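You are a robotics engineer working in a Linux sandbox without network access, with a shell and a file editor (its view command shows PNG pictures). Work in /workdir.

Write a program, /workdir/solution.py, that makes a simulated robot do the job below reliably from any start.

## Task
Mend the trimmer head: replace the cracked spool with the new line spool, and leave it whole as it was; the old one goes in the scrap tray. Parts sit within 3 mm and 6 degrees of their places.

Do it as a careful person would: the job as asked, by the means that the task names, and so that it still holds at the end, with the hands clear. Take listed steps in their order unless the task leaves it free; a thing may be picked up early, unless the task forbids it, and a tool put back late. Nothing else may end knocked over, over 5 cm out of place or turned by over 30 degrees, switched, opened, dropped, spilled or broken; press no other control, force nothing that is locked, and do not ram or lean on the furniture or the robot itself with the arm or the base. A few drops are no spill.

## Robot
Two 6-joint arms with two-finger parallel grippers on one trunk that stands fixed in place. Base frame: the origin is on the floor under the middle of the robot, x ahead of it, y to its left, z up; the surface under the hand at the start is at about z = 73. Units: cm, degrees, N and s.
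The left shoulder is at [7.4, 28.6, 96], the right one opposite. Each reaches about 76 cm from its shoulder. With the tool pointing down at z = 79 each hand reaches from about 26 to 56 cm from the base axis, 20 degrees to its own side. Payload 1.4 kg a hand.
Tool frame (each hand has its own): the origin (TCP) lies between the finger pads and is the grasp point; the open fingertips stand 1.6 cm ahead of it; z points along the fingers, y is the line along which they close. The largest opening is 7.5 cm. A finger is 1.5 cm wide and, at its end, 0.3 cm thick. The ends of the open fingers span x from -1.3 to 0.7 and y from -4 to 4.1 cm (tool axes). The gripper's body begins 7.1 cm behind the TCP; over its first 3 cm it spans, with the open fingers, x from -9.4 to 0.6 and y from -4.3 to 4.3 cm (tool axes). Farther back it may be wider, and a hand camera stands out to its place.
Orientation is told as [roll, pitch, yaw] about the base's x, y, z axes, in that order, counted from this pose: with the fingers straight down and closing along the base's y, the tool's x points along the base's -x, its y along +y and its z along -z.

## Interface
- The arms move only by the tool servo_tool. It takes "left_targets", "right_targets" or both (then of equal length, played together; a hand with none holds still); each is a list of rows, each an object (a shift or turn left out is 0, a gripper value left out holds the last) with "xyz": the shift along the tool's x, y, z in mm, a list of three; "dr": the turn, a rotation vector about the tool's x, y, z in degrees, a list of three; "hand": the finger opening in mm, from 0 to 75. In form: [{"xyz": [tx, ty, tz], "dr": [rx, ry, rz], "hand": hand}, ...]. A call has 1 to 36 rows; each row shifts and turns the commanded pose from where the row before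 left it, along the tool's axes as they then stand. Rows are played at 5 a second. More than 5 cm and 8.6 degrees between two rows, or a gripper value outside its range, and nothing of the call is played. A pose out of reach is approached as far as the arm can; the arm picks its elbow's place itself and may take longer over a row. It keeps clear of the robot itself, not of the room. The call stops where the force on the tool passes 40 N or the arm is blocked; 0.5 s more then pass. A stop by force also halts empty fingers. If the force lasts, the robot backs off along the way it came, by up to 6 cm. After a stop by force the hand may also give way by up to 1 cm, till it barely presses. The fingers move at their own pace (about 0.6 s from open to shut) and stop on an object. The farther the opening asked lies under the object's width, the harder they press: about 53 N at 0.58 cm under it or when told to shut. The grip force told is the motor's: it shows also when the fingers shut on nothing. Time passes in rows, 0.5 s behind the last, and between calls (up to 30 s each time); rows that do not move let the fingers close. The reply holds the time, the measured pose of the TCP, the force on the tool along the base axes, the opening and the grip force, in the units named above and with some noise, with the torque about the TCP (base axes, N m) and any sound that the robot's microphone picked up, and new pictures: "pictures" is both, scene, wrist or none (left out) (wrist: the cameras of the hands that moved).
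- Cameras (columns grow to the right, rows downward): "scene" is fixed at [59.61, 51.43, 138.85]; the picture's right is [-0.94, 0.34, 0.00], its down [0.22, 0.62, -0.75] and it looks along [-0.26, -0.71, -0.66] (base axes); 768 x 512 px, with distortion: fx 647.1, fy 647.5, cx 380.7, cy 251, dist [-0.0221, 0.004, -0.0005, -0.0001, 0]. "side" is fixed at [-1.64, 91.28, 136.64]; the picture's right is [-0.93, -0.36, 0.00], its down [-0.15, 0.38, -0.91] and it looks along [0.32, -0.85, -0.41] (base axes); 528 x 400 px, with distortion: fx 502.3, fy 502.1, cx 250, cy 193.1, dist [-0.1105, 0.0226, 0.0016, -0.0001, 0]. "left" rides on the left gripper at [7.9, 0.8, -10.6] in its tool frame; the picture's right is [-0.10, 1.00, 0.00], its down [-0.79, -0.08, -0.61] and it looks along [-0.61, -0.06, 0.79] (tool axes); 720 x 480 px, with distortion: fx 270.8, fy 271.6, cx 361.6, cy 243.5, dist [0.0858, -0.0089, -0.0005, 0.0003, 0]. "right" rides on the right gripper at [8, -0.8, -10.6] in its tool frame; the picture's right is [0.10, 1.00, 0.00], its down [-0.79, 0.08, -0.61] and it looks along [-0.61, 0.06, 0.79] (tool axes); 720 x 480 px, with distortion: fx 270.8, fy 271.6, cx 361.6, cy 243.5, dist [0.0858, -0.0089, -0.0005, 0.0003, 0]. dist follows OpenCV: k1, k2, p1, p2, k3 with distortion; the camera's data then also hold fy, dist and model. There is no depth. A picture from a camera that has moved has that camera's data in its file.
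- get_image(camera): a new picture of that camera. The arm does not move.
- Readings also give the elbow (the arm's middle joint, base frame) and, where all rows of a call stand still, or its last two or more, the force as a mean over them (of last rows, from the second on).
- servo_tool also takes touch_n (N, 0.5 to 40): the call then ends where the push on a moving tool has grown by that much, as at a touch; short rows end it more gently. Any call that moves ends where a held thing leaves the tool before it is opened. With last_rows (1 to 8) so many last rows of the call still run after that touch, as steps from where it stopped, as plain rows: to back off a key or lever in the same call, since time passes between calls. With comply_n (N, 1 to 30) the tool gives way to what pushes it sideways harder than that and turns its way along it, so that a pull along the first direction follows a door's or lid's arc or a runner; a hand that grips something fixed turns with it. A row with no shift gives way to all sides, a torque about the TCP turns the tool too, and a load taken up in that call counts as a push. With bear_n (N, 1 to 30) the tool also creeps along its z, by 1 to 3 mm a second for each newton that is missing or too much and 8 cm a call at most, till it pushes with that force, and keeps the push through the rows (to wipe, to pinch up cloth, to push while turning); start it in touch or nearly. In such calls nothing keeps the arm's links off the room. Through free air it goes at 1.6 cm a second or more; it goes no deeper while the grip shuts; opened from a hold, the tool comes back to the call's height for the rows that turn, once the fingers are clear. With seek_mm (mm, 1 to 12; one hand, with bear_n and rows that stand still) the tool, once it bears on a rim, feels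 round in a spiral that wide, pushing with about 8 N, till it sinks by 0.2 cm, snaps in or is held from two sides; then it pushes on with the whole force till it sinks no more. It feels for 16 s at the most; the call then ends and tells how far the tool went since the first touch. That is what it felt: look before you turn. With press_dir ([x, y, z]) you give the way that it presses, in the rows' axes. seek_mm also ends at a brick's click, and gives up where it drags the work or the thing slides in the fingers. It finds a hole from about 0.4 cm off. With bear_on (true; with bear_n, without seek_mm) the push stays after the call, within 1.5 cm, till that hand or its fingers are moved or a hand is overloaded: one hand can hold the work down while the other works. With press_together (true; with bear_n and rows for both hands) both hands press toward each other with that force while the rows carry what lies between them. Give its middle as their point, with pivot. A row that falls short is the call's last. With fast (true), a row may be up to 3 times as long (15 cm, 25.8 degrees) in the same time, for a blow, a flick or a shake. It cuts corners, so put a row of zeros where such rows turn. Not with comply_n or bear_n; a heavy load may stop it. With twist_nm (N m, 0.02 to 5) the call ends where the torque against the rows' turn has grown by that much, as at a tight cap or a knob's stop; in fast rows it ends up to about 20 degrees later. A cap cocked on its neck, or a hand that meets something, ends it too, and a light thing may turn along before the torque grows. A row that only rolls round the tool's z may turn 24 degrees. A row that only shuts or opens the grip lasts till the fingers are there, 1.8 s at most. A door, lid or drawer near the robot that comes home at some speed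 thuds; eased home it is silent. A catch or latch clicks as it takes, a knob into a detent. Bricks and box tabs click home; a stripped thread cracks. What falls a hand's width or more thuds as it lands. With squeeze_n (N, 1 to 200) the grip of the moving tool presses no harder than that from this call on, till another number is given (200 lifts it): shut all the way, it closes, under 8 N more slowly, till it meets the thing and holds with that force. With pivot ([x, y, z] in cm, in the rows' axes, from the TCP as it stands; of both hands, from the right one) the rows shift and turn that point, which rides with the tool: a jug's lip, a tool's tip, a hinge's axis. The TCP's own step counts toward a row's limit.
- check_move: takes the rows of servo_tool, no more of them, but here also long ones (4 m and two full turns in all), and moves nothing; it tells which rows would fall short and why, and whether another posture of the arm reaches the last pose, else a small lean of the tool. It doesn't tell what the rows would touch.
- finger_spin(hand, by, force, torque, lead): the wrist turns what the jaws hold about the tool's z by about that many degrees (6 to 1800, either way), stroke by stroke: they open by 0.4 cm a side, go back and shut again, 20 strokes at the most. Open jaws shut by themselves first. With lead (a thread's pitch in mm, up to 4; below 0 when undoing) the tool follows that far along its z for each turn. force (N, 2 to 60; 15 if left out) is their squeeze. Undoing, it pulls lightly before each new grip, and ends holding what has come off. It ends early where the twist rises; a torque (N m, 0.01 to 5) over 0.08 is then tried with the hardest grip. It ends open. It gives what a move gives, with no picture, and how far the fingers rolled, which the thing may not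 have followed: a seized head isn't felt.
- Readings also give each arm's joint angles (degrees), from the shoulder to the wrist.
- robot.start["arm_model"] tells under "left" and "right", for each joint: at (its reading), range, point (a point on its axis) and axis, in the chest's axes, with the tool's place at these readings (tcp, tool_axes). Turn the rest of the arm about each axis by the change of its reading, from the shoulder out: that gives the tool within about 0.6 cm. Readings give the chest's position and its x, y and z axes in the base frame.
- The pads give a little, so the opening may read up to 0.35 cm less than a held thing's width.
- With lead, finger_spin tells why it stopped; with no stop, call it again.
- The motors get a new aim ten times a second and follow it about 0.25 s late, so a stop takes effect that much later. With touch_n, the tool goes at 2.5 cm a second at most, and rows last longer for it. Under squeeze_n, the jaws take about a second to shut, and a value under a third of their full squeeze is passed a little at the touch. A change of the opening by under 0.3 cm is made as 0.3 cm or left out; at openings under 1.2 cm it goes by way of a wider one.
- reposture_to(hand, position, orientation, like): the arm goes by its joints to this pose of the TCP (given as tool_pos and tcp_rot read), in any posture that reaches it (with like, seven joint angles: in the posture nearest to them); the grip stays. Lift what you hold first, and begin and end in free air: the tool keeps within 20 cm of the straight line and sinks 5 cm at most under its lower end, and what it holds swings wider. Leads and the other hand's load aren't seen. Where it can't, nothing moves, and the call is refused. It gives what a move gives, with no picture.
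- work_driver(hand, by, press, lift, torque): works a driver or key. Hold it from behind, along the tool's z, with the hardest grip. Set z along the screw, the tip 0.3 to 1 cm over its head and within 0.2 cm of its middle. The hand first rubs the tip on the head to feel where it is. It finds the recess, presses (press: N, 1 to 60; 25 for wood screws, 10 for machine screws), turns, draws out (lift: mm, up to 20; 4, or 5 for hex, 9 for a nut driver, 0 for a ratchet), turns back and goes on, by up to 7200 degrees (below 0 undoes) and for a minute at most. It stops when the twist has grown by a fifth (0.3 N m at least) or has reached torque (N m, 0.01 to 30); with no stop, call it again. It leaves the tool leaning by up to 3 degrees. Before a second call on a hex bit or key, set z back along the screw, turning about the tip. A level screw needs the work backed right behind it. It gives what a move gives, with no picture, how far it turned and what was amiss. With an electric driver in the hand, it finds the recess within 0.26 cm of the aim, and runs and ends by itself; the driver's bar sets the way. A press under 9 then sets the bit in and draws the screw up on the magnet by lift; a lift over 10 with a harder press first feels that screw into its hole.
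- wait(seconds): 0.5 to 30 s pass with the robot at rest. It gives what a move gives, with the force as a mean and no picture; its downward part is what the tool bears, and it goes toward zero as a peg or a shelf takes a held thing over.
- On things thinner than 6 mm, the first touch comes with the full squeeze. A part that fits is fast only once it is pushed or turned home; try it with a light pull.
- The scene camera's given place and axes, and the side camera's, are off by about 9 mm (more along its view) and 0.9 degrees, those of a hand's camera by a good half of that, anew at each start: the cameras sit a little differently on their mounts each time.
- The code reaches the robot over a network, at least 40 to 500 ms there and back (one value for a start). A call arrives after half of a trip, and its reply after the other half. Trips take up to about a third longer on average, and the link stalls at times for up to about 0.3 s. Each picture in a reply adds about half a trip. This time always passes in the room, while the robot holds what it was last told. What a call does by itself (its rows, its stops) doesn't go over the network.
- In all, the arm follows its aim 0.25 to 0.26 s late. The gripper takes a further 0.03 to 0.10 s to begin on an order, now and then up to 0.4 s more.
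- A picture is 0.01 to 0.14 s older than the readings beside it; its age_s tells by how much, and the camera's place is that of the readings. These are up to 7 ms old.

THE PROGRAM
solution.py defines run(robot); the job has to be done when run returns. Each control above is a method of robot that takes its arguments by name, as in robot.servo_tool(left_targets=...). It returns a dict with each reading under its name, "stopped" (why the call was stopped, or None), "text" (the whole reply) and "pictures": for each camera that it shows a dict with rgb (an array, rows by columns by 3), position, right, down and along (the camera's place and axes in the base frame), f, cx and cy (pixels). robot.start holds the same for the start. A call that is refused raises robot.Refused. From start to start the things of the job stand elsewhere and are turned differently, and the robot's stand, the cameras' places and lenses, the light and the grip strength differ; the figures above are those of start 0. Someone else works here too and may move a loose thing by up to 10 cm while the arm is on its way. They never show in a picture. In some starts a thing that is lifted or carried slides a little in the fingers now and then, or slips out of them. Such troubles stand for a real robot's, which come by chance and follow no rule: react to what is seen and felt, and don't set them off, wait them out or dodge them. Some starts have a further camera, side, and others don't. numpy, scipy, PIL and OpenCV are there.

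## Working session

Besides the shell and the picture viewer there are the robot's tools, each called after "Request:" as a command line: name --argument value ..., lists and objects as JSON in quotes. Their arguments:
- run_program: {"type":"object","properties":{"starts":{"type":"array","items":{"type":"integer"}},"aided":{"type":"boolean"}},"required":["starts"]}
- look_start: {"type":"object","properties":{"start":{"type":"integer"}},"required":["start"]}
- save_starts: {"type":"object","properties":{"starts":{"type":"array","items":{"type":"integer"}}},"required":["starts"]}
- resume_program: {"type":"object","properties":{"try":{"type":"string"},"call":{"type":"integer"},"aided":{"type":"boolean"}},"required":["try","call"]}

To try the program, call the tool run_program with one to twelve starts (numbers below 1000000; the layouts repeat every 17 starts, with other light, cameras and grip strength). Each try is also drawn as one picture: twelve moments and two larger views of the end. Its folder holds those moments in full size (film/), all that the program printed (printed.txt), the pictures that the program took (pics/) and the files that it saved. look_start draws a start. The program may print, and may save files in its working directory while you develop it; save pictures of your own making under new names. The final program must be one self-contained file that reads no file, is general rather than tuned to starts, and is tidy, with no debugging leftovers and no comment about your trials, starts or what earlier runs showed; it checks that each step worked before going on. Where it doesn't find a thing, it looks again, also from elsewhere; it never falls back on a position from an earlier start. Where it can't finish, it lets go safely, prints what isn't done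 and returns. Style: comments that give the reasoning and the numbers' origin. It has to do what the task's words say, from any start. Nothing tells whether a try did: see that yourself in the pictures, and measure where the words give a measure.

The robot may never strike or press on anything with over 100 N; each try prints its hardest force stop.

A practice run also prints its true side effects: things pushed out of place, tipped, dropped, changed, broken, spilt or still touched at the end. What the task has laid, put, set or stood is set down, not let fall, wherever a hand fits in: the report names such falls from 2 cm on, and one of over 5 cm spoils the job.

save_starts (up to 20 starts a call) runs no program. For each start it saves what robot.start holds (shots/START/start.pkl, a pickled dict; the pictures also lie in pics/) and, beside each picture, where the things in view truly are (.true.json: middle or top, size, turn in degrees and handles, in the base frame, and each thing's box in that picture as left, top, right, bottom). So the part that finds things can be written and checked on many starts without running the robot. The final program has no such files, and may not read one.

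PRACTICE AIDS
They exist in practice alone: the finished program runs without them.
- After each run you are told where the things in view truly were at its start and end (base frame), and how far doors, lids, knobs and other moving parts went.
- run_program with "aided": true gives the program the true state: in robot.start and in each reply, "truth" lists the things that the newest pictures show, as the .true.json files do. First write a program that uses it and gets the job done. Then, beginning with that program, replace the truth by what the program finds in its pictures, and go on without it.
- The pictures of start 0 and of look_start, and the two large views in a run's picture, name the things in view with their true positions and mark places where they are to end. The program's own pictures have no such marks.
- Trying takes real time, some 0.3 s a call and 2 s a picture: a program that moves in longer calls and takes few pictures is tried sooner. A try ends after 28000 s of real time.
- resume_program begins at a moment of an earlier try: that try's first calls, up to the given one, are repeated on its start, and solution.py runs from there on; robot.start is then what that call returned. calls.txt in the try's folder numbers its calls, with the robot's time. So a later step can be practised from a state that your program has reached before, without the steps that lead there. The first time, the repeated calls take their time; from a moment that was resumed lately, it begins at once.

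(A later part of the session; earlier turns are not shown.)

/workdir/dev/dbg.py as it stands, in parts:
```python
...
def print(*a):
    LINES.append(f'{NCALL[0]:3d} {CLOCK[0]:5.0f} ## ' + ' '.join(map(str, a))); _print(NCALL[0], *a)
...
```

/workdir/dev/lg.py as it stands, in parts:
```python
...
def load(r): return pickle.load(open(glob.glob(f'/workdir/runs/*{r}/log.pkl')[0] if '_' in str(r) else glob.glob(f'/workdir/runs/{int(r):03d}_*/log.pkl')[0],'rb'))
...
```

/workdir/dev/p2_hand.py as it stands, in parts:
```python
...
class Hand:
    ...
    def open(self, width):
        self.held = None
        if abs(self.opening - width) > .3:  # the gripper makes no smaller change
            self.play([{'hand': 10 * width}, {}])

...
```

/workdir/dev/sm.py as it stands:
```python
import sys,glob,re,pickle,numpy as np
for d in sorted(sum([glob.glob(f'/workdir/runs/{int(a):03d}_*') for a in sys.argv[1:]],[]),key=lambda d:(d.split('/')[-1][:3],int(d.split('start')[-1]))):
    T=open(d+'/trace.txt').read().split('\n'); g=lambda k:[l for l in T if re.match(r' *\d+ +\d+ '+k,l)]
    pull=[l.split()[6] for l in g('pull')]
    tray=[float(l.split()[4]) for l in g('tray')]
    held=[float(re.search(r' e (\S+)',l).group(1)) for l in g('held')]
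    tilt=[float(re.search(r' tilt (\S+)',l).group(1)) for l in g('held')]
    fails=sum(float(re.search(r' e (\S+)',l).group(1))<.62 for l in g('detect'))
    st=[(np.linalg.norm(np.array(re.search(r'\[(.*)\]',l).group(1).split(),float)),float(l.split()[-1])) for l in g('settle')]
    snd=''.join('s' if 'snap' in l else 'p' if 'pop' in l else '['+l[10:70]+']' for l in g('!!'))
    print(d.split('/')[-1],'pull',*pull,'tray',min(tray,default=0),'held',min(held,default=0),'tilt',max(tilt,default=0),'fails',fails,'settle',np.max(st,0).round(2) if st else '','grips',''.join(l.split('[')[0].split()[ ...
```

Request:
run_program --starts '[136,137,138,139,140,141,142,143,144,145,146,147]'

```text
start 136: the program ran to its end; ended at 271 s after 187 calls; force stops 0; side effects: none; picture: runs/030_start136/film.png
truly, at the start (base frame, cm): trimmer head middle [47.6, -9.0, 77.4], turned -103.0 degrees; new line spool middle [33.1, -26.4, 76.2], turned -163.0 degrees; bump knob middle [47.6, -9.0, 81.8], turned -103.0 degrees; head cover middle [47.6, -9.0, 81.0], turned -103.0 degrees; scrap tray top [48.5, 8.5, 74.6], turned 91.0 degrees; trimmer head board middle [41.5, -13.7, 73.6], turned -89.0 degrees; scrap tray middle [48.5, 8.5, 75.6], turned -89.0 degrees; trimmer head leaflet middle [70.0, -5.1, 86.3], turned -92.0 degrees
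truly, at the end (base frame, cm): trimmer head middle [47.6, -9.0, 77.4], turned -103.0 degrees; new line spool middle [47.6, -8.9, 79.6], turned -152.0 degrees; bump knob middle [47.6, -9.0, 81.8], turned -106.0 degrees; head cover middle [47.6, -9.0, 81.0], turned -103.0 degrees; cracked spool middle [48.7, 7.7, 76.6], turned -93.0 degrees; scrap tray top [48.5, 8.5, 74.6], turned 91.0 degrees; trimmer head board middle [41.5, -13.7, 73.6], turned -89.0 degrees
111 Setback: the knob was not where it had been.
187 The head is mended and the old spool is in the tray.

start 137: the program ran to its end; ended at 288 s after 174 calls; force stops 0; side effects: none; picture: runs/030_start137/film.png
truly, at the start (base frame, cm): trimmer head middle [44.9, 8.3, 77.4], turned -49.0 degrees; new line spool middle [42.5, -7.9, 76.2], turned 105.0 degrees; bump knob middle [44.9, 8.3, 81.8], turned -49.0 degrees; head cover middle [44.9, 8.3, 81.0], turned -49.0 degrees; scrap tray top [52.9, 26.9, 74.6], turned 88.0 degrees; trimmer head board middle [44.8, 5.1, 73.6], turned -92.0 degrees; scrap tray middle [52.9, 26.9, 75.6], turned -92.0 degrees
truly, at the end (base frame, cm): trimmer head middle [44.9, 8.3, 77.4], turned -49.0 degrees; new line spool middle [45.0, 8.3, 79.6], turned 113.0 degrees; bump knob middle [45.0, 8.2, 81.8], turned -52.0 degrees; head cover middle [44.9, 8.3, 81.0], turned -49.0 degrees; cracked spool middle [52.7, 26.8, 76.6], turned -39.0 degrees; scrap tray top [52.9, 26.9, 74.6], turned 88.0 degrees; scrap tray middle [52.9, 26.9, 75.6], turned -92.0 degrees
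174 The head is mended and the old spool is in the tray.

start 138: the program ran to its end; ended at 266 s after 180 calls; force stops 0; side effects: none; picture: runs/030_start138/film.png
truly, at the start (base frame, cm): trimmer head middle [36.8, -5.1, 77.4], turned -87.0 degrees; new line spool middle [36.4, -28.3, 76.2], turned 142.0 degrees; bump knob middle [36.8, -5.1, 81.8], turned -87.0 degrees; head cover middle [36.8, -5.1, 81.0], turned -87.0 degrees; scrap tray top [47.0, 14.4, 74.6], turned 90.0 degrees; trimmer head board middle [39.5, -7.6, 73.6], turned -90.0 degrees; scrap tray middle [47.0, 14.4, 75.6], turned -90.0 degrees; trimmer head leaflet middle [70.6, -7.2, 86.3], turned -96.0 degrees
truly, at the end (base frame, cm): trimmer head middle [36.8, -5.1, 77.4], turned -87.0 degrees; new line spool middle [36.8, -5.0, 79.6], turned 162.0 degrees; bump knob middle [36.8, -5.1, 81.8], turned -86.0 degrees; head cover middle [36.8, -5.1, 81.0], turned -87.0 degrees; cracked spool middle [47.4, 15.8, 76.6], turned -67.0 degrees; scrap tray top [47.0, 14.4, 74.6], turned 90.0 degrees
180 The head is mended and the old spool is in the tray.

start 139: the program ran to its end; ended at 365 s after 203 calls; force stops 0; side effects: none; picture: runs/030_start139/film.png
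truly, at the start (base frame, cm): trimmer head middle [47.0, -13.2, 77.4], turned -93.0 degrees; new line spool middle [42.9, -33.8, 76.2], turned 79.0 degrees; bump knob middle [47.0, -13.2, 81.8], turned -93.0 degrees; head cover middle [47.0, -13.2, 81.0], turned -93.0 degrees; scrap tray top [53.8, 15.3, 74.6], turned 92.0 degrees; trimmer head board middle [46.9, -6.9, 73.6], turned -88.0 degrees; scrap tray middle [53.8, 15.3, 75.6], turned -88.0 degrees
truly, at the end (base frame, cm): trimmer head middle [47.0, -13.2, 77.4], turned -93.0 degrees; new line spool middle [47.1, -13.2, 79.6], turned 69.0 degrees; bump knob middle [47.1, -13.2, 81.8], turned -99.0 degrees; head cover middle [47.0, -13.2, 81.0], turned -92.0 degrees; cracked spool middle [53.2, 15.2, 76.6], turned -87.0 degrees; scrap tray top [53.8, 15.3, 74.6], turned 92.0 degrees
158 Setback: the cover was not where it had been.
203 The head is mended and the old spool is in the tray.

start 140: the program ran to its end; ended at 270 s after 184 calls; force stops 0; side effects: none; picture: runs/030_start140/film.png
truly, at the start (base frame, cm): trimmer head middle [35.9, -2.2, 77.4], turned -109.0 degrees; new line spool middle [35.0, -21.1, 76.2], turned -143.0 degrees; bump knob middle [35.9, -2.2, 81.8], turned -109.0 degrees; head cover middle [35.9, -2.2, 81.0], turned -109.0 degrees; scrap tray top [49.3, 16.7, 74.6], turned 88.0 degrees; trimmer head board middle [41.0, -5.0, 73.6], turned -92.0 degrees; scrap tray middle [49.3, 16.7, 75.6], turned -92.0 degrees; trimmer head leaflet middle [71.5, -1.8, 86.3], turned -89.0 degrees
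truly, at the end (base frame, cm): trimmer head middle [35.9, -2.2, 77.4], turned -109.0 degrees; new line spool middle [35.9, -2.1, 79.6], turned -123.0 degrees; bump knob middle [35.8, -2.1, 81.8], turned -110.0 degrees; head cover middle [35.9, -2.2, 81.0], turned -109.0 degrees; cracked spool middle [49.4, 18.0, 76.6], turned -90.0 degrees; scrap tray top [49.3, 16.7, 74.6], turned 88.0 degrees
184 The head is mended and the old spool is in the tray.

start 141: the program ran to its end; ended at 312 s after 187 calls; force stops 0; side effects: none; picture: runs/030_start141/film.png
truly, at the start (base frame, cm): trimmer head middle [44.9, 0.2, 77.4], turned -113.0 degrees; new line spool middle [42.9, -24.6, 76.2], turned -166.0 degrees; bump knob middle [44.9, 0.2, 81.8], turned -113.0 degrees; head cover middle [44.9, 0.2, 81.0], turned -113.0 degrees; scrap tray top [57.9, 21.6, 74.6], turned 89.0 degrees; trimmer head board middle [49.9, -0.2, 73.6], turned -91.0 degrees; scrap tray middle [57.9, 21.6, 75.6], turned -91.0 degrees
truly, at the end (base frame, cm): trimmer head middle [44.9, 0.2, 77.4], turned -113.0 degrees; new line spool middle [44.8, 0.2, 79.6], turned -144.0 degrees; bump knob middle [44.9, 0.2, 81.8], turned -114.0 degrees; head cover middle [44.9, 0.2, 81.0], turned -112.0 degrees; cracked spool middle [57.3, 21.8, 76.6], turned -89.0 degrees; scrap tray top [57.9, 21.6, 74.6], turned 89.0 degrees
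187 The head is mended and the old spool is in the tray.

start 142: the program ran to its end; ended at 335 s after 197 calls; force stops 0; side effects: none; picture: runs/030_start142/film.png
truly, at the start (base frame, cm): trimmer head middle [36.3, -6.5, 77.4], turned -91.0 degrees; new line spool middle [49.7, -23.8, 76.2], turned -162.0 degrees; bump knob middle [36.3, -6.5, 81.8], turned -91.0 degrees; head cover middle [36.3, -6.5, 81.0], turned -91.0 degrees; scrap tray top [46.2, 20.7, 74.6], turned 92.0 degrees; trimmer head board middle [39.5, -1.6, 73.6], turned -88.0 degrees; scrap tray middle [46.2, 20.7, 75.6], turned -88.0 degrees
truly, at the end (base frame, cm): trimmer head middle [36.3, -6.5, 77.4], turned -91.0 degrees; new line spool middle [36.3, -6.5, 79.6], turned -144.0 degrees; bump knob middle [36.4, -6.5, 81.8], turned -93.0 degrees; head cover middle [36.3, -6.5, 81.0], turned -91.0 degrees; cracked spool middle [45.8, 20.9, 76.6], turned -62.0 degrees; scrap tray top [46.2, 20.7, 74.6], turned 92.0 degrees; scrap tray middle [46.2, 20.7, 75.6], turned -88.0 degrees
96 Setback: the new spool slipped from the fingers.
197 The head is mended and the old spool is in the tray.

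start 143: the program ran to its end; ended at 286 s after 194 calls; force stops 0; side effects: none; picture: runs/030_start143/film.png
truly, at the start (base frame, cm): trimmer head middle [31.7, 6.4, 77.4], turned -102.0 degrees; new line spool middle [43.5, -19.6, 76.2], turned -106.0 degrees; bump knob middle [31.7, 6.4, 81.8], turned -102.0 degrees; head cover middle [31.7, 6.4, 81.0], turned -102.0 degrees; scrap tray top [44.1, 25.9, 74.6], turned 87.0 degrees; trimmer head board middle [35.4, 4.3, 73.6], turned -93.0 degrees; scrap tray middle [44.1, 25.9, 75.6], turned -93.0 degrees; trimmer head leaflet middle [66.3, -1.6, 86.3], turned -88.0 degrees
truly, at the end (base frame, cm): trimmer head middle [31.7, 6.4, 77.4], turned -102.0 degrees; new line spool middle [31.7, 6.5, 79.6], turned -79.0 degrees; bump knob middle [31.7, 6.5, 81.8], turned -104.0 degrees; head cover middle [31.7, 6.4, 81.0], turned -102.0 degrees; cracked spool middle [44.3, 25.7, 76.6], turned -74.0 degrees; scrap tray top [44.1, 25.9, 74.6], turned 87.0 degrees; scrap tray middle [44.1, 25.9, 75.6], turned -93.0 degrees
94 Setback: the new spool slipped from the fingers.
194 The head is mended and the old spool is in the tray.

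start 144: the program ran to its end; ended at 316 s after 181 calls; force stops 0; side effects: none; picture: runs/030_start144/film.png
truly, at the start (base frame, cm): trimmer head middle [39.2, 2.1, 77.4], turned -68.0 degrees; new line spool middle [34.2, -23.8, 76.2], turned 89.0 degrees; bump knob middle [39.2, 2.1, 81.8], turned -68.0 degrees; head cover middle [39.2, 2.1, 81.0], turned -68.0 degrees; scrap tray top [40.3, 24.4, 74.6], turned 89.0 degrees; trimmer head board middle [32.5, 2.5, 73.6], turned -91.0 degrees; scrap tray middle [40.3, 24.4, 75.6], turned -91.0 degrees; trimmer head leaflet middle [62.6, -1.3, 86.3], turned -88.0 degrees
truly, at the end (base frame, cm): trimmer head middle [39.2, 2.1, 77.4], turned -68.0 degrees; new line spool middle [39.2, 2.1, 79.6], turned 109.0 degrees; bump knob middle [39.2, 2.0, 81.8], turned -69.0 degrees; head cover middle [39.2, 2.1, 81.0], turned -67.0 degrees; cracked spool middle [40.0, 24.8, 76.6], turned -38.0 degrees; scrap tray top [40.3, 24.4, 74.6], turned 89.0 degrees; scrap tray middle [40.3, 24.4, 75.6], turned -91.0 degrees
181 The head is mended and the old spool is in the tray.

start 145: the program ran to its end; ended at 288 s after 180 calls; force stops 0; side effects: none; picture: runs/030_start145/film.png
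truly, at the start (base frame, cm): trimmer head middle [31.1, -6.8, 77.4], turned -102.0 degrees; new line spool middle [44.6, -25.4, 76.2], turned 129.0 degrees; bump knob middle [31.1, -6.8, 81.8], turned -102.0 degrees; head cover middle [31.1, -6.8, 81.0], turned -102.0 degrees; scrap tray top [44.6, 15.6, 74.6], turned 89.0 degrees; trimmer head board middle [36.8, -6.3, 73.6], turned -91.0 degrees; scrap tray middle [44.6, 15.6, 75.6], turned -91.0 degrees; trimmer head leaflet middle [67.3, -0.5, 86.3], turned -89.0 degrees
truly, at the end (base frame, cm): trimmer head middle [31.1, -6.8, 77.4], turned -102.0 degrees; new line spool middle [31.2, -6.7, 79.6], turned 159.0 degrees; bump knob middle [31.2, -6.7, 81.8], turned -102.0 degrees; head cover middle [31.1, -6.8, 81.0], turned -102.0 degrees; cracked spool middle [44.2, 17.0, 76.6], turned -71.0 degrees; scrap tray top [44.6, 15.6, 74.6], turned 89.0 degrees; scrap tray middle [44.6, 15.6, 75.6], turned -91.0 degrees
180 The head is mended and the old spool is in the tray.

start 146: the program ran to its end; ended at 300 s after 184 calls; force stops 0; side effects: none; picture: runs/030_start146/film.png
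truly, at the start (base frame, cm): trimmer head middle [36.1, 2.9, 77.4], turned -115.0 degrees; new line spool middle [38.5, -23.6, 76.2], turned -153.0 degrees; bump knob middle [36.1, 2.9, 81.8], turned -115.0 degrees; head cover middle [36.1, 2.9, 81.0], turned -115.0 degrees; scrap tray top [47.8, 23.6, 74.6], turned 90.0 degrees; trimmer head board middle [40.3, 1.6, 73.6], turned -90.0 degrees; scrap tray middle [47.8, 23.6, 75.6], turned -90.0 degrees; trimmer head leaflet middle [71.9, -2.7, 86.3], turned -87.0 degrees
truly, at the end (base frame, cm): trimmer head middle [36.1, 2.9, 77.4], turned -115.0 degrees; new line spool middle [36.1, 3.0, 79.6], turned -163.0 degrees; bump knob middle [36.1, 3.0, 81.8], turned -119.0 degrees; head cover middle [36.1, 2.9, 81.0], turned -118.0 degrees; cracked spool middle [47.5, 23.5, 76.6], turned -115.0 degrees; scrap tray top [47.8, 23.6, 74.6], turned 90.0 degrees; scrap tray middle [47.8, 23.6, 75.6], turned -90.0 degrees
184 The head is mended and the old spool is in the tray.

start 147: the program ran to its end; ended at 317 s after 221 calls; force stops 0; side effects: none; picture: runs/030_start147/film.png
truly, at the start (base frame, cm): trimmer head middle [23.7, 21.3, 77.4], turned -34.0 degrees; new line spool middle [38.0, 15.3, 76.2], turned -60.0 degrees; bump knob middle [23.8, 21.3, 81.8], turned -35.0 degrees; head cover middle [23.7, 21.3, 81.0], turned -34.0 degrees; scrap tray top [12.5, 49.0, 74.6], turned 134.0 degrees; trimmer head board middle [22.2, 28.1, 73.6], turned -46.0 degrees; trimmer head leaflet middle [39.0, 54.0, 86.3], turned -48.0 degrees; scrap tray middle [12.5, 49.0, 75.6], turned -46.0 degrees
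truly, at the end (base frame, cm): trimmer head middle [23.7, 21.3, 77.4], turned -34.0 degrees; new line spool middle [23.8, 21.3, 79.6], turned -59.0 degrees; bump knob middle [23.8, 21.2, 81.8], turned -35.0 degrees; head cover middle [23.7, 21.3, 81.0], turned -33.0 degrees; cracked spool middle [11.5, 51.0, 76.6], turned 6.0 degrees; scrap tray top [12.5, 49.0, 74.6], turned 134.0 degrees; trimmer head leaflet middle [39.0, 54.0, 86.3], turned -48.0 degrees; scrap tray middle [12.5, 49.0, 75.6], turned -46.0 degrees; trimmer head board middle [22.2, 28.1, 73.6], turned -46.0 degrees
221 The head is mended and the old spool is in the tray.
```

```bash
cd /workdir/dev; python sm.py 30; python - <<'E'
import json,glob
for f in sorted(glob.glob('/workdir/shots/0/pics/*.true.json'))[:4]:
    j=json.load(open(f))
    print(f)
    for t in (j if isinstance(j,list) else j.get('things',[])): print('  ',{k:v for k,v in t.items() if k!='box'})
    break
E
```

```text
030_start136 pull 10.5 tray 0.47 held 0.61 tilt 0.92 fails 54 settle [0.15 0.85] grips rrrrrrrr aligns 8 ps Setback: the knob was not where it had been.|The head is mended and the old spool is in the tray.
030_start137 pull 9.1 tray 0.72 held 0.61 tilt 1.44 fails 64 settle [0.13 0.93] grips lllllll aligns 6 ps The head is mended and the old spool is in the tray.
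030_start138 pull 13.1 tray 0.59 held 0.63 tilt 1.15 fails 46 settle [0.12 0.79] grips rrlrrrr aligns 6 ps The head is mended and the old spool is in the tray.
030_start139 pull 11.9 tray 0.59 held 0.27 tilt 5.0 fails 87 settle [0.1  0.86] grips rrrlrrrrr aligns 6 ps Setback: the cover was not where it had been.|The head is mended and the old spool is in the tray.
030_start140 pull 7.9 tray 0.52 held 0.15 tilt 2.79 fails 39 settle [0.16 0.95] grips rrlrrrr aligns 7 ps The head is mended and the old spool is in the tray.
030_start141 pull 11.4 tray 0.32 held 0.64 tilt 1.44 fails 61 settle [0.12 0.62] grips rllrlrr aligns 7 ps The head is mended and the old spool is in the tray.
030_start142 pull 9.2 tray 0.34 held 0.03 tilt 5.43 fails 50 settle [0.14 1.04] grips rrlrrrrr aligns 6 p[!! None stopped in row 1 (right hand): the held thing left t]s Setback: the new spool slipped from the fingers.|The head is mended and the old spool is in the tray.
030_start143 pull 12.7 tray 0.62 held 0.71 tilt 2.12 fails 21 settle [0.16 0.97] grips rrlrrrrr aligns 6 p[!! None stopped in row 4 (right hand): the held thing left t]s Setback: the new spool slipped from the fingers.|The head is mended and the old spool is in the tray.
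030_start144 pull 12.8 tray 0.34 held 0.69 tilt 1.28 fails 63 settle [0.24 1.32] grips lllrlll aligns 6 ps The head is mended and the old spool is in the tray.
030_start145 pull 9.0 tray 0.68 held 0.28 tilt 4.09 fails 37 settle [0.12 0.58] grips rrlrrrr aligns 6 ps The head is mended and the old spool is in the tray.
030_start146 pull 11.6 tray 0.88 held 0.53 tilt 1.48 fails 20 settle [0.11 0.79] grips lllrlll aligns 8 ps The head is mended and the old spool is in the tray.
030_start147 pull 9.0 tray 0.23 held 0.68 tilt 1.41 fails 29 settle [0.42 0.95] grips lllllllll aligns 9 ps The head is mended and the old spool is in the tray.
/workdir/shots/0/pics/000_left.true.json
   {'name': 'trimmer head', 'centre': [47.6, -8.9, 77.4], 'size': [13.6, 13.6, 6.4], 'yaw': -103.0, 'tilt': 0, 'foot_top_z': [74.2, 80.6]}
   {'name': 'new line spool', 'centre': [33.1, -26.4, 76.2], 'size': [8.0, 8.0, 4.1], 'yaw': -163.0, 'tilt': 0, 'foot_top_z': [74.2, 78.3]}
   {'name': 'bump knob', 'centre': [47.6, -8.9, 81.8], 'size': [5.6, 5.6, 3.6], 'yaw': -103.0, 'tilt': 0, 'foot_top_z': [80.0, 83.6]}
   {'name': 'head cover', 'centre': [47.6, -8.9, 81.0], 'size': [10.2, 10.2, 2.7], 'yaw': -103.0, 'tilt': 0, 'foot_top_z': [79.6, 82.3]}
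   {'name': 'scrap tray', 'top': [48.5, 8.5, 74.6], 'size': [14.0, 11.4], 'yaw': 91.0}
   {'name': 'trimmer head board', 'centre': [41.5, -13.6, 73.6], 'size': [80.0, 32.0, 1.2], 'yaw': -89.0, 'tilt': 0, 'foot_top_z': [73.0, 74.2]}
   {'name': 'scrap tray', 'centre': [48.5, 8.5, 75.6], 'size': [15.0, 12.5, 2.8], 'yaw': -89.0, 'tilt': 0, 'foot_top_z': [74.2, 77.0]}
```

Request:
run_program --starts '[148,149,150,151,152,153,154,155,156,157,158,159]'

```text
start 148: the program ran to its end; ended at 298 s after 178 calls; force stops 0; side effects: none; picture: runs/031_start148/film.png
truly, at the start (base frame, cm): trimmer head middle [29.5, -6.5, 77.4], turned -117.0 degrees; new line spool middle [26.3, -31.5, 76.2], turned -179.0 degrees; bump knob middle [29.5, -6.5, 81.8], turned -117.0 degrees; head cover middle [29.5, -6.5, 81.0], turned -117.0 degrees; scrap tray top [43.2, 16.0, 74.6], turned 88.0 degrees; trimmer head board middle [34.9, -5.7, 73.6], turned -92.0 degrees; scrap tray middle [43.2, 16.0, 75.6], turned -92.0 degrees; trimmer head leaflet middle [64.1, 0.4, 86.3], turned -91.0 degrees
truly, at the end (base frame, cm): trimmer head middle [29.5, -6.5, 77.4], turned -117.0 degrees; new line spool middle [29.5, -6.6, 79.6], turned 171.0 degrees; bump knob middle [29.6, -6.5, 81.8], turned -113.0 degrees; head cover middle [29.5, -6.5, 81.0], turned -116.0 degrees; cracked spool middle [43.3, 15.9, 76.6], turned -86.0 degrees; scrap tray top [43.2, 16.0, 74.6], turned 88.0 degrees; scrap tray middle [43.2, 16.0, 75.6], turned -92.0 degrees
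178 The head is mended and the old spool is in the tray.

start 149: the program ran to its end; ended at 283 s after 179 calls; force stops 0; side effects: none; picture: runs/031_start149/film.png
truly, at the start (base frame, cm): trimmer head middle [41.2, -4.7, 77.4], turned -111.0 degrees; new line spool middle [47.2, -25.5, 76.2], turned 30.0 degrees; bump knob middle [41.2, -4.7, 81.8], turned -111.0 degrees; head cover middle [41.2, -4.7, 81.0], turned -111.0 degrees; scrap tray top [53.8, 21.4, 74.6], turned 91.0 degrees; trimmer head board middle [46.5, -0.6, 73.6], turned -89.0 degrees; scrap tray middle [53.8, 21.4, 75.6], turned -89.0 degrees
truly, at the end (base frame, cm): trimmer head middle [41.2, -4.7, 77.4], turned -111.0 degrees; new line spool middle [41.3, -4.7, 79.6], turned 50.0 degrees; bump knob middle [41.3, -4.7, 81.8], turned -112.0 degrees; head cover middle [41.2, -4.7, 81.0], turned -111.0 degrees; cracked spool middle [53.5, 21.2, 76.6], turned -92.0 degrees; scrap tray top [53.8, 21.4, 74.6], turned 91.0 degrees
179 The head is mended and the old spool is in the tray.

start 150: the program ran to its end; ended at 273 s after 179 calls; force stops 0; side effects: none; picture: runs/031_start150/film.png
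truly, at the start (base frame, cm): trimmer head middle [34.3, -7.4, 77.4], turned -71.0 degrees; new line spool middle [35.2, -29.9, 76.2], turned 24.0 degrees; bump knob middle [34.3, -7.4, 81.8], turned -71.0 degrees; head cover middle [34.3, -7.4, 81.0], turned -71.0 degrees; scrap tray top [37.1, 17.0, 74.6], turned 91.0 degrees; scrap tray middle [37.1, 17.0, 75.6], turned -89.0 degrees; trimmer head board middle [30.1, -5.1, 73.6], turned -89.0 degrees; trimmer head leaflet middle [62.3, -14.4, 86.3], turned -93.0 degrees
truly, at the end (base frame, cm): trimmer head middle [34.3, -7.4, 77.4], turned -71.0 degrees; new line spool middle [34.3, -7.3, 79.6], turned 54.0 degrees; bump knob middle [34.3, -7.3, 81.8], turned -71.0 degrees; head cover middle [34.3, -7.4, 81.0], turned -71.0 degrees; cracked spool middle [36.8, 17.3, 76.6], turned -51.0 degrees; scrap tray top [37.1, 17.1, 74.6], turned 91.0 degrees; scrap tray middle [37.1, 17.1, 75.6], turned -89.0 degrees
179 The head is mended and the old spool is in the tray.

start 151: the program ran to its end; ended at 305 s after 179 calls; force stops 0; side effects: none; picture: runs/031_start151/film.png
truly, at the start (base frame, cm): trimmer head middle [45.8, 0.3, 77.4], turned -107.0 degrees; new line spool middle [57.9, -24.2, 76.2], turned -37.0 degrees; bump knob middle [45.8, 0.3, 81.8], turned -107.0 degrees; head cover middle [45.8, 0.3, 81.0], turned -107.0 degrees; scrap tray top [57.5, 25.4, 74.6], turned 92.0 degrees; trimmer head board middle [50.7, 3.2, 73.6], turned -88.0 degrees; scrap tray middle [57.5, 25.4, 75.6], turned -88.0 degrees
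truly, at the end (base frame, cm): trimmer head middle [45.8, 0.3, 77.4], turned -107.0 degrees; new line spool middle [45.8, 0.3, 79.6], turned -17.0 degrees; bump knob middle [45.8, 0.3, 81.8], turned -105.0 degrees; head cover middle [45.8, 0.3, 81.0], turned -108.0 degrees; cracked spool middle [57.0, 26.7, 76.6], turned -88.0 degrees; scrap tray top [57.5, 25.4, 74.6], turned 92.0 degrees
179 The head is mended and the old spool is in the tray.

start 152: the program ran to its end; ended at 303 s after 194 calls; force stops 0; side effects: none; picture: runs/031_start152/film.png
truly, at the start (base frame, cm): trimmer head middle [30.8, -5.9, 77.4], turned -83.0 degrees; new line spool middle [30.4, -22.3, 76.2], turned -163.0 degrees; bump knob middle [30.8, -5.9, 81.8], turned -83.0 degrees; head cover middle [30.8, -5.9, 81.0], turned -83.0 degrees; scrap tray top [45.7, 15.9, 74.6], turned 90.0 degrees; trimmer head board middle [38.1, -6.1, 73.6], turned -90.0 degrees; scrap tray middle [45.7, 15.9, 75.6], turned -90.0 degrees; trimmer head leaflet middle [68.3, 0.3, 86.3], turned -90.0 degrees
truly, at the end (base frame, cm): trimmer head middle [30.8, -5.9, 77.4], turned -83.0 degrees; new line spool middle [30.8, -6.0, 79.6], turned -152.0 degrees; bump knob middle [30.9, -6.0, 81.8], turned -83.0 degrees; head cover middle [30.8, -5.9, 81.0], turned -82.0 degrees; cracked spool middle [45.2, 16.0, 76.6], turned -68.0 degrees; scrap tray top [45.7, 15.9, 74.6], turned 90.0 degrees; scrap tray middle [45.7, 15.9, 75.6], turned -90.0 degrees
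66 Setback: the cracked spool slipped from the fingers.
194 The head is mended and the old spool is in the tray.

start 153: the program ran to its end; ended at 255 s after 176 calls; force stops 0; side effects: none; picture: runs/031_start153/film.png
truly, at the start (base frame, cm): trimmer head middle [47.6, -9.0, 77.4], turned -103.0 degrees; new line spool middle [33.1, -26.4, 76.2], turned -163.0 degrees; bump knob middle [47.6, -9.0, 81.8], turned -103.0 degrees; head cover middle [47.6, -9.0, 81.0], turned -103.0 degrees; scrap tray top [48.5, 8.5, 74.6], turned 91.0 degrees; trimmer head board middle [41.5, -13.7, 73.6], turned -89.0 degrees; scrap tray middle [48.5, 8.5, 75.6], turned -89.0 degrees
truly, at the end (base frame, cm): trimmer head middle [47.6, -9.0, 77.4], turned -103.0 degrees; new line spool middle [47.6, -9.0, 79.6], turned -152.0 degrees; bump knob middle [47.6, -9.0, 81.8], turned -103.0 degrees; head cover middle [47.6, -9.0, 81.0], turned -103.0 degrees; cracked spool middle [46.8, 7.7, 76.6], turned -92.0 degrees; scrap tray top [48.5, 8.5, 74.6], turned 91.0 degrees; trimmer head board middle [41.5, -13.7, 73.6], turned -89.0 degrees
176 The head is mended and the old spool is in the tray.

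start 154: the program ran to its end; ended at 283 s after 186 calls; force stops 0; side effects: none; picture: runs/031_start154/film.png
truly, at the start (base frame, cm): trimmer head middle [44.9, 8.3, 77.4], turned -49.0 degrees; new line spool middle [42.5, -7.9, 76.2], turned 105.0 degrees; bump knob middle [44.9, 8.3, 81.8], turned -49.0 degrees; head cover middle [44.9, 8.3, 81.0], turned -49.0 degrees; scrap tray top [52.9, 26.9, 74.6], turned 88.0 degrees; scrap tray middle [52.9, 26.9, 75.6], turned -92.0 degrees; trimmer head board middle [44.8, 5.1, 73.6], turned -92.0 degrees
truly, at the end (base frame, cm): trimmer head middle [44.9, 8.3, 77.4], turned -49.0 degrees; new line spool middle [44.9, 8.4, 79.6], turned 115.0 degrees; bump knob middle [44.9, 8.4, 81.8], turned -50.0 degrees; head cover middle [44.9, 8.3, 81.0], turned -48.0 degrees; cracked spool middle [52.7, 26.8, 76.6], turned -43.0 degrees; scrap tray top [52.9, 26.9, 74.6], turned 88.0 degrees; scrap tray middle [52.9, 26.9, 75.6], turned -92.0 degrees
65 Setback: the cracked spool slipped from the fingers.
186 The head is mended and the old spool is in the tray.

start 155: the program ran to its end; ended at 336 s after 177 calls; force stops 0; side effects: none; picture: runs/031_start155/film.png
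truly, at the start (base frame, cm): trimmer head middle [36.8, -5.1, 77.4], turned -87.0 degrees; new line spool middle [36.4, -28.3, 76.2], turned 142.0 degrees; bump knob middle [36.8, -5.1, 81.8], turned -87.0 degrees; head cover middle [36.8, -5.1, 81.0], turned -87.0 degrees; scrap tray top [47.0, 14.4, 74.6], turned 90.0 degrees; scrap tray middle [47.0, 14.4, 75.6], turned -90.0 degrees; trimmer head board middle [39.5, -7.6, 73.6], turned -90.0 degrees; trimmer head leaflet middle [70.6, -7.2, 86.3], turned -96.0 degrees
truly, at the end (base frame, cm): trimmer head middle [36.8, -5.1, 77.4], turned -87.0 degrees; new line spool middle [36.8, -5.1, 79.6], turned 162.0 degrees; bump knob middle [36.9, -5.1, 81.8], turned -87.0 degrees; head cover middle [36.8, -5.1, 81.0], turned -87.0 degrees; cracked spool middle [46.9, 14.6, 76.6], turned -77.0 degrees; scrap tray top [47.0, 14.4, 74.6], turned 90.0 degrees
177 The head is mended and the old spool is in the tray.

start 156: the program ran to its end; ended at 415 s after 213 calls; force stops 0; side effects: none; picture: runs/031_start156/film.png
truly, at the start (base frame, cm): trimmer head middle [47.0, -13.2, 77.4], turned -93.0 degrees; new line spool middle [42.9, -33.8, 76.2], turned 79.0 degrees; bump knob middle [47.0, -13.2, 81.8], turned -93.0 degrees; head cover middle [47.0, -13.2, 81.0], turned -93.0 degrees; scrap tray top [53.8, 15.3, 74.6], turned 92.0 degrees; trimmer head board middle [46.9, -6.9, 73.6], turned -88.0 degrees; scrap tray middle [53.8, 15.3, 75.6], turned -88.0 degrees
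truly, at the end (base frame, cm): trimmer head middle [47.0, -13.2, 77.4], turned -93.0 degrees; new line spool middle [47.1, -13.2, 79.6], turned 71.0 degrees; bump knob middle [47.1, -13.2, 81.8], turned -93.0 degrees; head cover middle [47.0, -13.2, 81.0], turned -94.0 degrees; cracked spool middle [53.4, 15.5, 76.6], turned -99.0 degrees; scrap tray top [53.8, 15.3, 74.6], turned 92.0 degrees
115 Setback: the new spool slipped from the fingers.
213 The head is mended and the old spool is in the tray.

start 157: the program ran to its end; ended at 270 s after 179 calls; force stops 0; side effects: none; picture: runs/031_start157/film.png
truly, at the start (base frame, cm): trimmer head middle [35.9, -2.2, 77.4], turned -109.0 degrees; new line spool middle [35.0, -21.1, 76.2], turned -143.0 degrees; bump knob middle [35.9, -2.2, 81.8], turned -109.0 degrees; head cover middle [35.9, -2.2, 81.0], turned -109.0 degrees; scrap tray top [49.3, 16.7, 74.6], turned 88.0 degrees; scrap tray middle [49.3, 16.7, 75.6], turned -92.0 degrees; trimmer head board middle [41.0, -5.0, 73.6], turned -92.0 degrees
truly, at the end (base frame, cm): trimmer head middle [35.9, -2.2, 77.4], turned -109.0 degrees; new line spool middle [35.9, -2.1, 79.6], turned -124.0 degrees; bump knob middle [35.9, -2.1, 81.8], turned -108.0 degrees; head cover middle [35.9, -2.2, 81.0], turned -109.0 degrees; cracked spool middle [48.9, 17.7, 76.6], turned -120.0 degrees; scrap tray top [49.3, 16.7, 74.6], turned 88.0 degrees
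179 The head is mended and the old spool is in the tray.

start 158: the program ran to its end; ended at 351 s after 185 calls; force stops 0; side effects: none; picture: runs/031_start158/film.png
truly, at the start (base frame, cm): trimmer head middle [44.9, 0.3, 77.4], turned -113.0 degrees; new line spool middle [42.9, -24.6, 76.2], turned -166.0 degrees; bump knob middle [44.9, 0.3, 81.8], turned -113.0 degrees; head cover middle [44.9, 0.3, 81.0], turned -113.0 degrees; scrap tray top [57.9, 21.7, 74.6], turned 89.0 degrees; trimmer head board middle [49.9, -0.2, 73.6], turned -91.0 degrees; scrap tray middle [57.9, 21.7, 75.6], turned -91.0 degrees
truly, at the end (base frame, cm): trimmer head middle [44.9, 0.3, 77.4], turned -113.0 degrees; new line spool middle [44.9, 0.3, 79.6], turned -147.0 degrees; bump knob middle [45.0, 0.3, 81.8], turned -112.0 degrees; head cover middle [44.9, 0.3, 81.0], turned -112.0 degrees; cracked spool middle [57.1, 21.8, 76.6], turned -92.0 degrees; scrap tray top [57.9, 21.7, 74.6], turned 89.0 degrees
185 The head is mended and the old spool is in the tray.

start 159: the program ran to its end; ended at 371 s after 192 calls; force stops 0; side effects: none; picture: runs/031_start159/film.png
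truly, at the start (base frame, cm): trimmer head middle [36.3, -6.5, 77.4], turned -91.0 degrees; new line spool middle [49.7, -23.8, 76.2], turned -162.0 degrees; bump knob middle [36.3, -6.5, 81.8], turned -91.0 degrees; head cover middle [36.3, -6.5, 81.0], turned -91.0 degrees; scrap tray top [46.2, 20.7, 74.6], turned 92.0 degrees; trimmer head board middle [39.5, -1.6, 73.6], turned -88.0 degrees; scrap tray middle [46.2, 20.7, 75.6], turned -88.0 degrees; trimmer head leaflet middle [71.8, 2.3, 86.3], turned -87.0 degrees
truly, at the end (base frame, cm): trimmer head middle [36.3, -6.5, 77.4], turned -91.0 degrees; new line spool middle [36.3, -6.5, 79.6], turned -143.0 degrees; bump knob middle [36.3, -6.5, 81.8], turned -96.0 degrees; head cover middle [36.3, -6.5, 81.0], turned -91.0 degrees; cracked spool middle [45.9, 20.8, 76.6], turned -62.0 degrees; scrap tray top [46.2, 20.7, 74.6], turned 92.0 degrees; scrap tray middle [46.2, 20.7, 75.6], turned -88.0 degrees
122 Setback: the knob slipped from the fingers.
192 The head is mended and the old spool is in the tray.
```

```bash
cd /workdir/dev; python sm.py 31 | cut -c1-150; for f in t12 t13 t14 t15; do echo "--- $f"; head -12 $f.py | cut -c1-200; done; python - <<'E'
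import json,glob,numpy as np
np.set_printoptions(precision=1,suppress=True)
for s in range(17):
    T={}
    for f in glob.glob(f'/workdir/shots/{s}/pics/*.true.json'):
        j=json.load(open(f))
        for t in (j if isinstance(j,list) else j.get('things',[])):
            if 'centre' in t: T[t['name']]=t
    b=T['trimmer head board']; a=np.radians(b['yaw']+90); R=np.array([[np.cos(a),-np.sin(a)],[np.sin(a),np.cos(a)]]); c=np.array(b['centre'][:2])
    print(s,'board',c,b['yaw']+90,b['size'][:2],*[(n[:9],(np.array(T[n]['centre'][:2])-c)@R) for n in ('trimmer head','new line spool','scrap tray','trimmer head leaflet') if n in T])
E
```

```text
031_start148 pull 14.1 tray 0.71 held 0.67 tilt 3.29 fails 36 settle [0.16 1.09] grips rrlrrrr aligns 6 ps The head is mended and the old spool is in 
031_start149 pull 13.6 tray 0.61 held 0.61 tilt 2.11 fails 54 settle [0.17 1.23] grips rrlrrrr aligns 6 ps The head is mended and the old spool is in 
031_start150 pull 8.9 tray 0.8 held 0.31 tilt 0.92 fails 59 settle [0.17 0.98] grips rrlrrrr aligns 6 ps The head is mended and the old spool is in th
031_start151 pull 7.5 tray 0.7 held 0.09 tilt 6.51 fails 34 settle [0.1  0.73] grips rrlrrrr aligns 7 ps The head is mended and the old spool is in th
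031_start152 pull 9.8 tray 0.68 held 0.67 tilt 1.38 fails 47 settle [0.19 1.03] grips rrllrrrr aligns 6 p[!! None stopped in row 2 (left hand): the he
031_start153 pull 10.2 tray 0.66 held 0.66 tilt 1.02 fails 36 settle [0.07 0.86] grips rrrrrrr aligns 7 ps The head is mended and the old spool is in 
031_start154 pull 10.7 tray 0.79 held 0.6 tilt 1.52 fails 43 settle [0.16 0.69] grips llllllll aligns 6 p[!! None stopped in row 2 (left hand): the he
031_start155 pull 14.5 tray 0.7 held 0.63 tilt 1.46 fails 41 settle [0.1  0.61] grips rrlrrrr aligns 6 ps The head is mended and the old spool is in t
031_start156 pull 8.6 tray 0.62 held 0.27 tilt 2.94 fails 91 settle [0.15 0.91] grips rrrlrrrrr aligns 6 p[!! None stopped in row 8 (right hand): the 
031_start157 pull 12.2 tray 0.76 held 0.0 tilt 11.21 fails 44 settle [0.14 1.39] grips rrlrrrr aligns 7 ps The head is mended and the old spool is in 
031_start158 pull 2.2 10.7 tray 0.32 held 0.6 tilt 0.82 fails 61 settle [0.14 1.2 ] grips rrlrrrr aligns 7 ps The head is mended and the old spool is 
031_start159 pull 9.9 tray 0.77 held 0.27 tilt 2.64 fails 47 settle [0.14 0.88] grips rrlrrrrr aligns 6 p[!! None stopped in row 4 (right hand): the h
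--- t12
import pickle,glob,sys,json,numpy as np,cv2
exec(open('p1_vision.py').read())
rows=[]
for d in sorted(glob.glob('/workdir/shots/*'),key=lambda d:int(d.split('/')[-1])):
    st=pickle.load(open(d+'/start.pkl','rb')); T={}
    for f in glob.glob(d+'/pics/*.true.json'):
        j=json.load(open(f))
        for t in (j if isinstance(j,list) else j.get('things',[])):
            if 'centre' in t: T[t['name']]=t
    b=T.get('trimmer head board')
    if not b: continue
    g=np.stack(np.meshgrid(np.arange(-34,34,.5),np.arange(-10,10,.5),[0]),-1).reshape(-1,3)@about(2,b['yaw']).T+at_height(b['centre'],74.2)
--- t13
# offline: which lookouts would be chosen
import pickle,glob,sys,json,numpy as np,time
G={}; exec(''.join(open(f).read() for f in ('p1_vision.py','p2_hand.py','p3_job.py')),G); globals().update(G)
np.set_printoptions(precision=0,suppress=True,linewidth=190)
REC=[]; G['trace']=lambda *a,**k: REC.append((a[0],k))
class R:
    def __init__(s,st): s.start=st
    def get_image(s,camera): return {'pictures':{camera:s.start['pictures'][camera]}}
Job.travel=lambda *a:None; Job.check_load=lambda *a:None
for s in range(17):
    st=pickle.load(open(f'/workdir/shots/{s}/start.pkl','rb')); job=Job(R(st))
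    views=[*(h.view() for h in job.hands),*job.fixed_views()]
--- t14
from lg import *
import sys
T=[];F=[]
for f in sorted(sum([glob.glob(f'/workdir/runs/{a:03d}_*/log.pkl') for a in (20,21,25,26)],[])):
    L=pickle.load(open(f,'rb')); groups={}
    for i,e in enumerate(L):
        if e[0]=='detect' and e[2][0]==['cracked spool'] and e[4]>.4 and e[1]['hand']: groups.setdefault(e[1]['id'],[]).append((e[4],i))
    for vid,g in groups.items():
        best=L[max(g)[1]]; v=mkview(L,best[1]); tn=tone(cv2.GaussianBlur(v.rgb,(0,0),1.2)); wood=np.median(tn[...,2][(v.colours()==WOOD)&(v.clear>0)])
        false=[x for x in g if np.linalg.norm(L[x[1]][2][1]-best[2][1])>4]
        for lst,k in ((T,max(g)),(F,max(false) if false else None)):
            if not k: continue
--- t15
from lg import *
import collections
from multiprocessing import Pool
def one(f):
    L=pickle.load(open(f,'rb')); groups={}; out=[]
    for i,e in enumerate(L):
        if e[0]=='detect' and e[4]>.45: groups.setdefault((e[1]['id'],e[2][0][0]),[]).append((e[4],i))
    for (vid,n),g in groups.items():
        best=L[max(g)[1]]; v=mkview(L,best[1]); false=[x for x in g if np.linalg.norm(L[x[1]][2][1]-best[2][1])>4]
        for tag,k in (('true',max(g)),('false',max(false) if false else None)):
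            if k:
                e=L[k[1]]; c,iv=colour_match(v,Body(*e[2]),[Body(*o) for o in e[3]]); out.append(((tag,n,len(e[2][0])),(round(c,2),round(k[0],2),f.split('/')[3][1:],k[1])))
0 board [ 41.5 -13.6] 1.0 [80.0, 32.0] ('trimmer h', array([6.2, 4.6])) ('new line ', array([ -8.6, -12.7])) ('scrap tra', array([ 7.4, 22. ]))
1 board [44.8  5.1] -2.0 [80.0, 32.0] ('trimmer h', array([-0. ,  3.2])) ('new line ', array([ -1.8, -13.1])) ('scrap tra', array([ 7.3, 22.1]))
2 board [39.5 -7.6] 0.0 [80.0, 32.0] ('trimmer h', array([-2.7,  2.5])) ('new line ', array([ -3.1, -20.7])) ('scrap tra', array([ 7.5, 22. ])) ('trimmer h', array([31.1,  0.4]))
3 board [46.9 -6.8] 2.0 [80.0, 32.0] ('trimmer h', array([-0.1, -6.4])) ('new line ', array([ -4.9, -26.8])) ('scrap tra', array([ 7.7, 21.8]))
4 board [41. -5.] -2.0 [80.0, 32.0] ('trimmer h', array([-5.2,  2.6])) ('new line ', array([ -5.5, -16.3])) ('scrap tra', array([ 7.5, 21.9]))
5 board [49.9 -0.2] -1.0 [80.0, 32.0] ('trimmer h', array([-5. ,  0.3])) ('new line ', array([ -6.6, -24.5])) ('scrap tra', array([ 7.6, 21.9]))
6 board [39.5 -1.6] 2.0 [80.0, 32.0] ('trimmer h', array([-3.4, -4.8])) ('new line ', array([  9.4, -22.5])) ('scrap tra', array([ 7.5, 22.1])) ('trimmer h', array([32.4,  2.8]))
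7 board [35.4  4.3] -3.0 [80.0, 32.0] ('trimmer h', array([-3.8,  1.9])) ('new line ', array([  9.3, -23.5])) ('scrap tra', array([ 7.6, 22. ])) ('trimmer h', array([31.2, -4.4]))
8 board [32.5  2.5] -1.0 [80.0, 32.0] ('trimmer h', array([ 6.7, -0.3])) ('new line ', array([  2.2, -26.3])) ('scrap tra', array([ 7.4, 22. ])) ('trimmer h', array([30.2, -3.3]))
9 board [36.8 -6.3] -1.0 [80.0, 32.0] ('trimmer h', array([-5.7, -0.6])) ('new line ', array([  8.1, -19. ])) ('scrap tra', array([ 7.4, 22. ])) ('trimmer h', array([30.4,  6.3]))
10 board [40.3  1.6] 0.0 [80.0, 32.0] ('trimmer h', array([-4.2,  1.3])) ('new line ', array([ -1.8, -25.2])) ('scrap tra', array([ 7.5, 22. ])) ('trimmer h', array([31.6, -4.3]))
11 board [22.2 28.1] 44.0 [80.0, 32.0] ('trimmer h', array([-3.6, -5.9])) ('new line ', array([  2.5, -20.2])) ('scrap tra', array([ 7.5, 21.8])) ('trimmer h', array([30.1,  7. ]))
12 board [34.9 -5.7] -2.0 [80.0, 32.0] ('trimmer h', array([-5.4, -1. ])) ('new line ', array([ -7.7, -26.1])) ('scrap tra', array([ 7.5, 21.9])) ('trimmer h', array([29.,  7.]))
13 board [46.5 -0.6] 1.0 [80.0, 32.0] ('trimmer h', array([-5.4, -4. ])) ('new line ', array([  0.3, -24.9])) ('scrap tra', array([ 7.7, 21.9]))
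14 board [30.1 -5.1] 1.0 [80.0, 32.0] ('trimmer h', array([ 4.2, -2.4])) ('new line ', array([  4.7, -24.9])) ('scrap tra', array([ 7.4, 22. ])) ('trimmer h', array([32. , -9.9]))
15 board [50.7  3.2] 2.0 [80.0, 32.0] ('trimmer h', array([-5. , -2.7])) ('new line ', array([  6.2, -27.6])) ('scrap tra', array([ 7.6, 21.9]))
16 board [38.1 -6.1] 0.0 [80.0, 32.0] ('trimmer h', array([-7.3,  0.2])) ('new line ', array([ -7.7, -16.2])) ('scrap tra', array([ 7.6, 22. ])) ('trimmer h', array([30.2,  6.4]))
```

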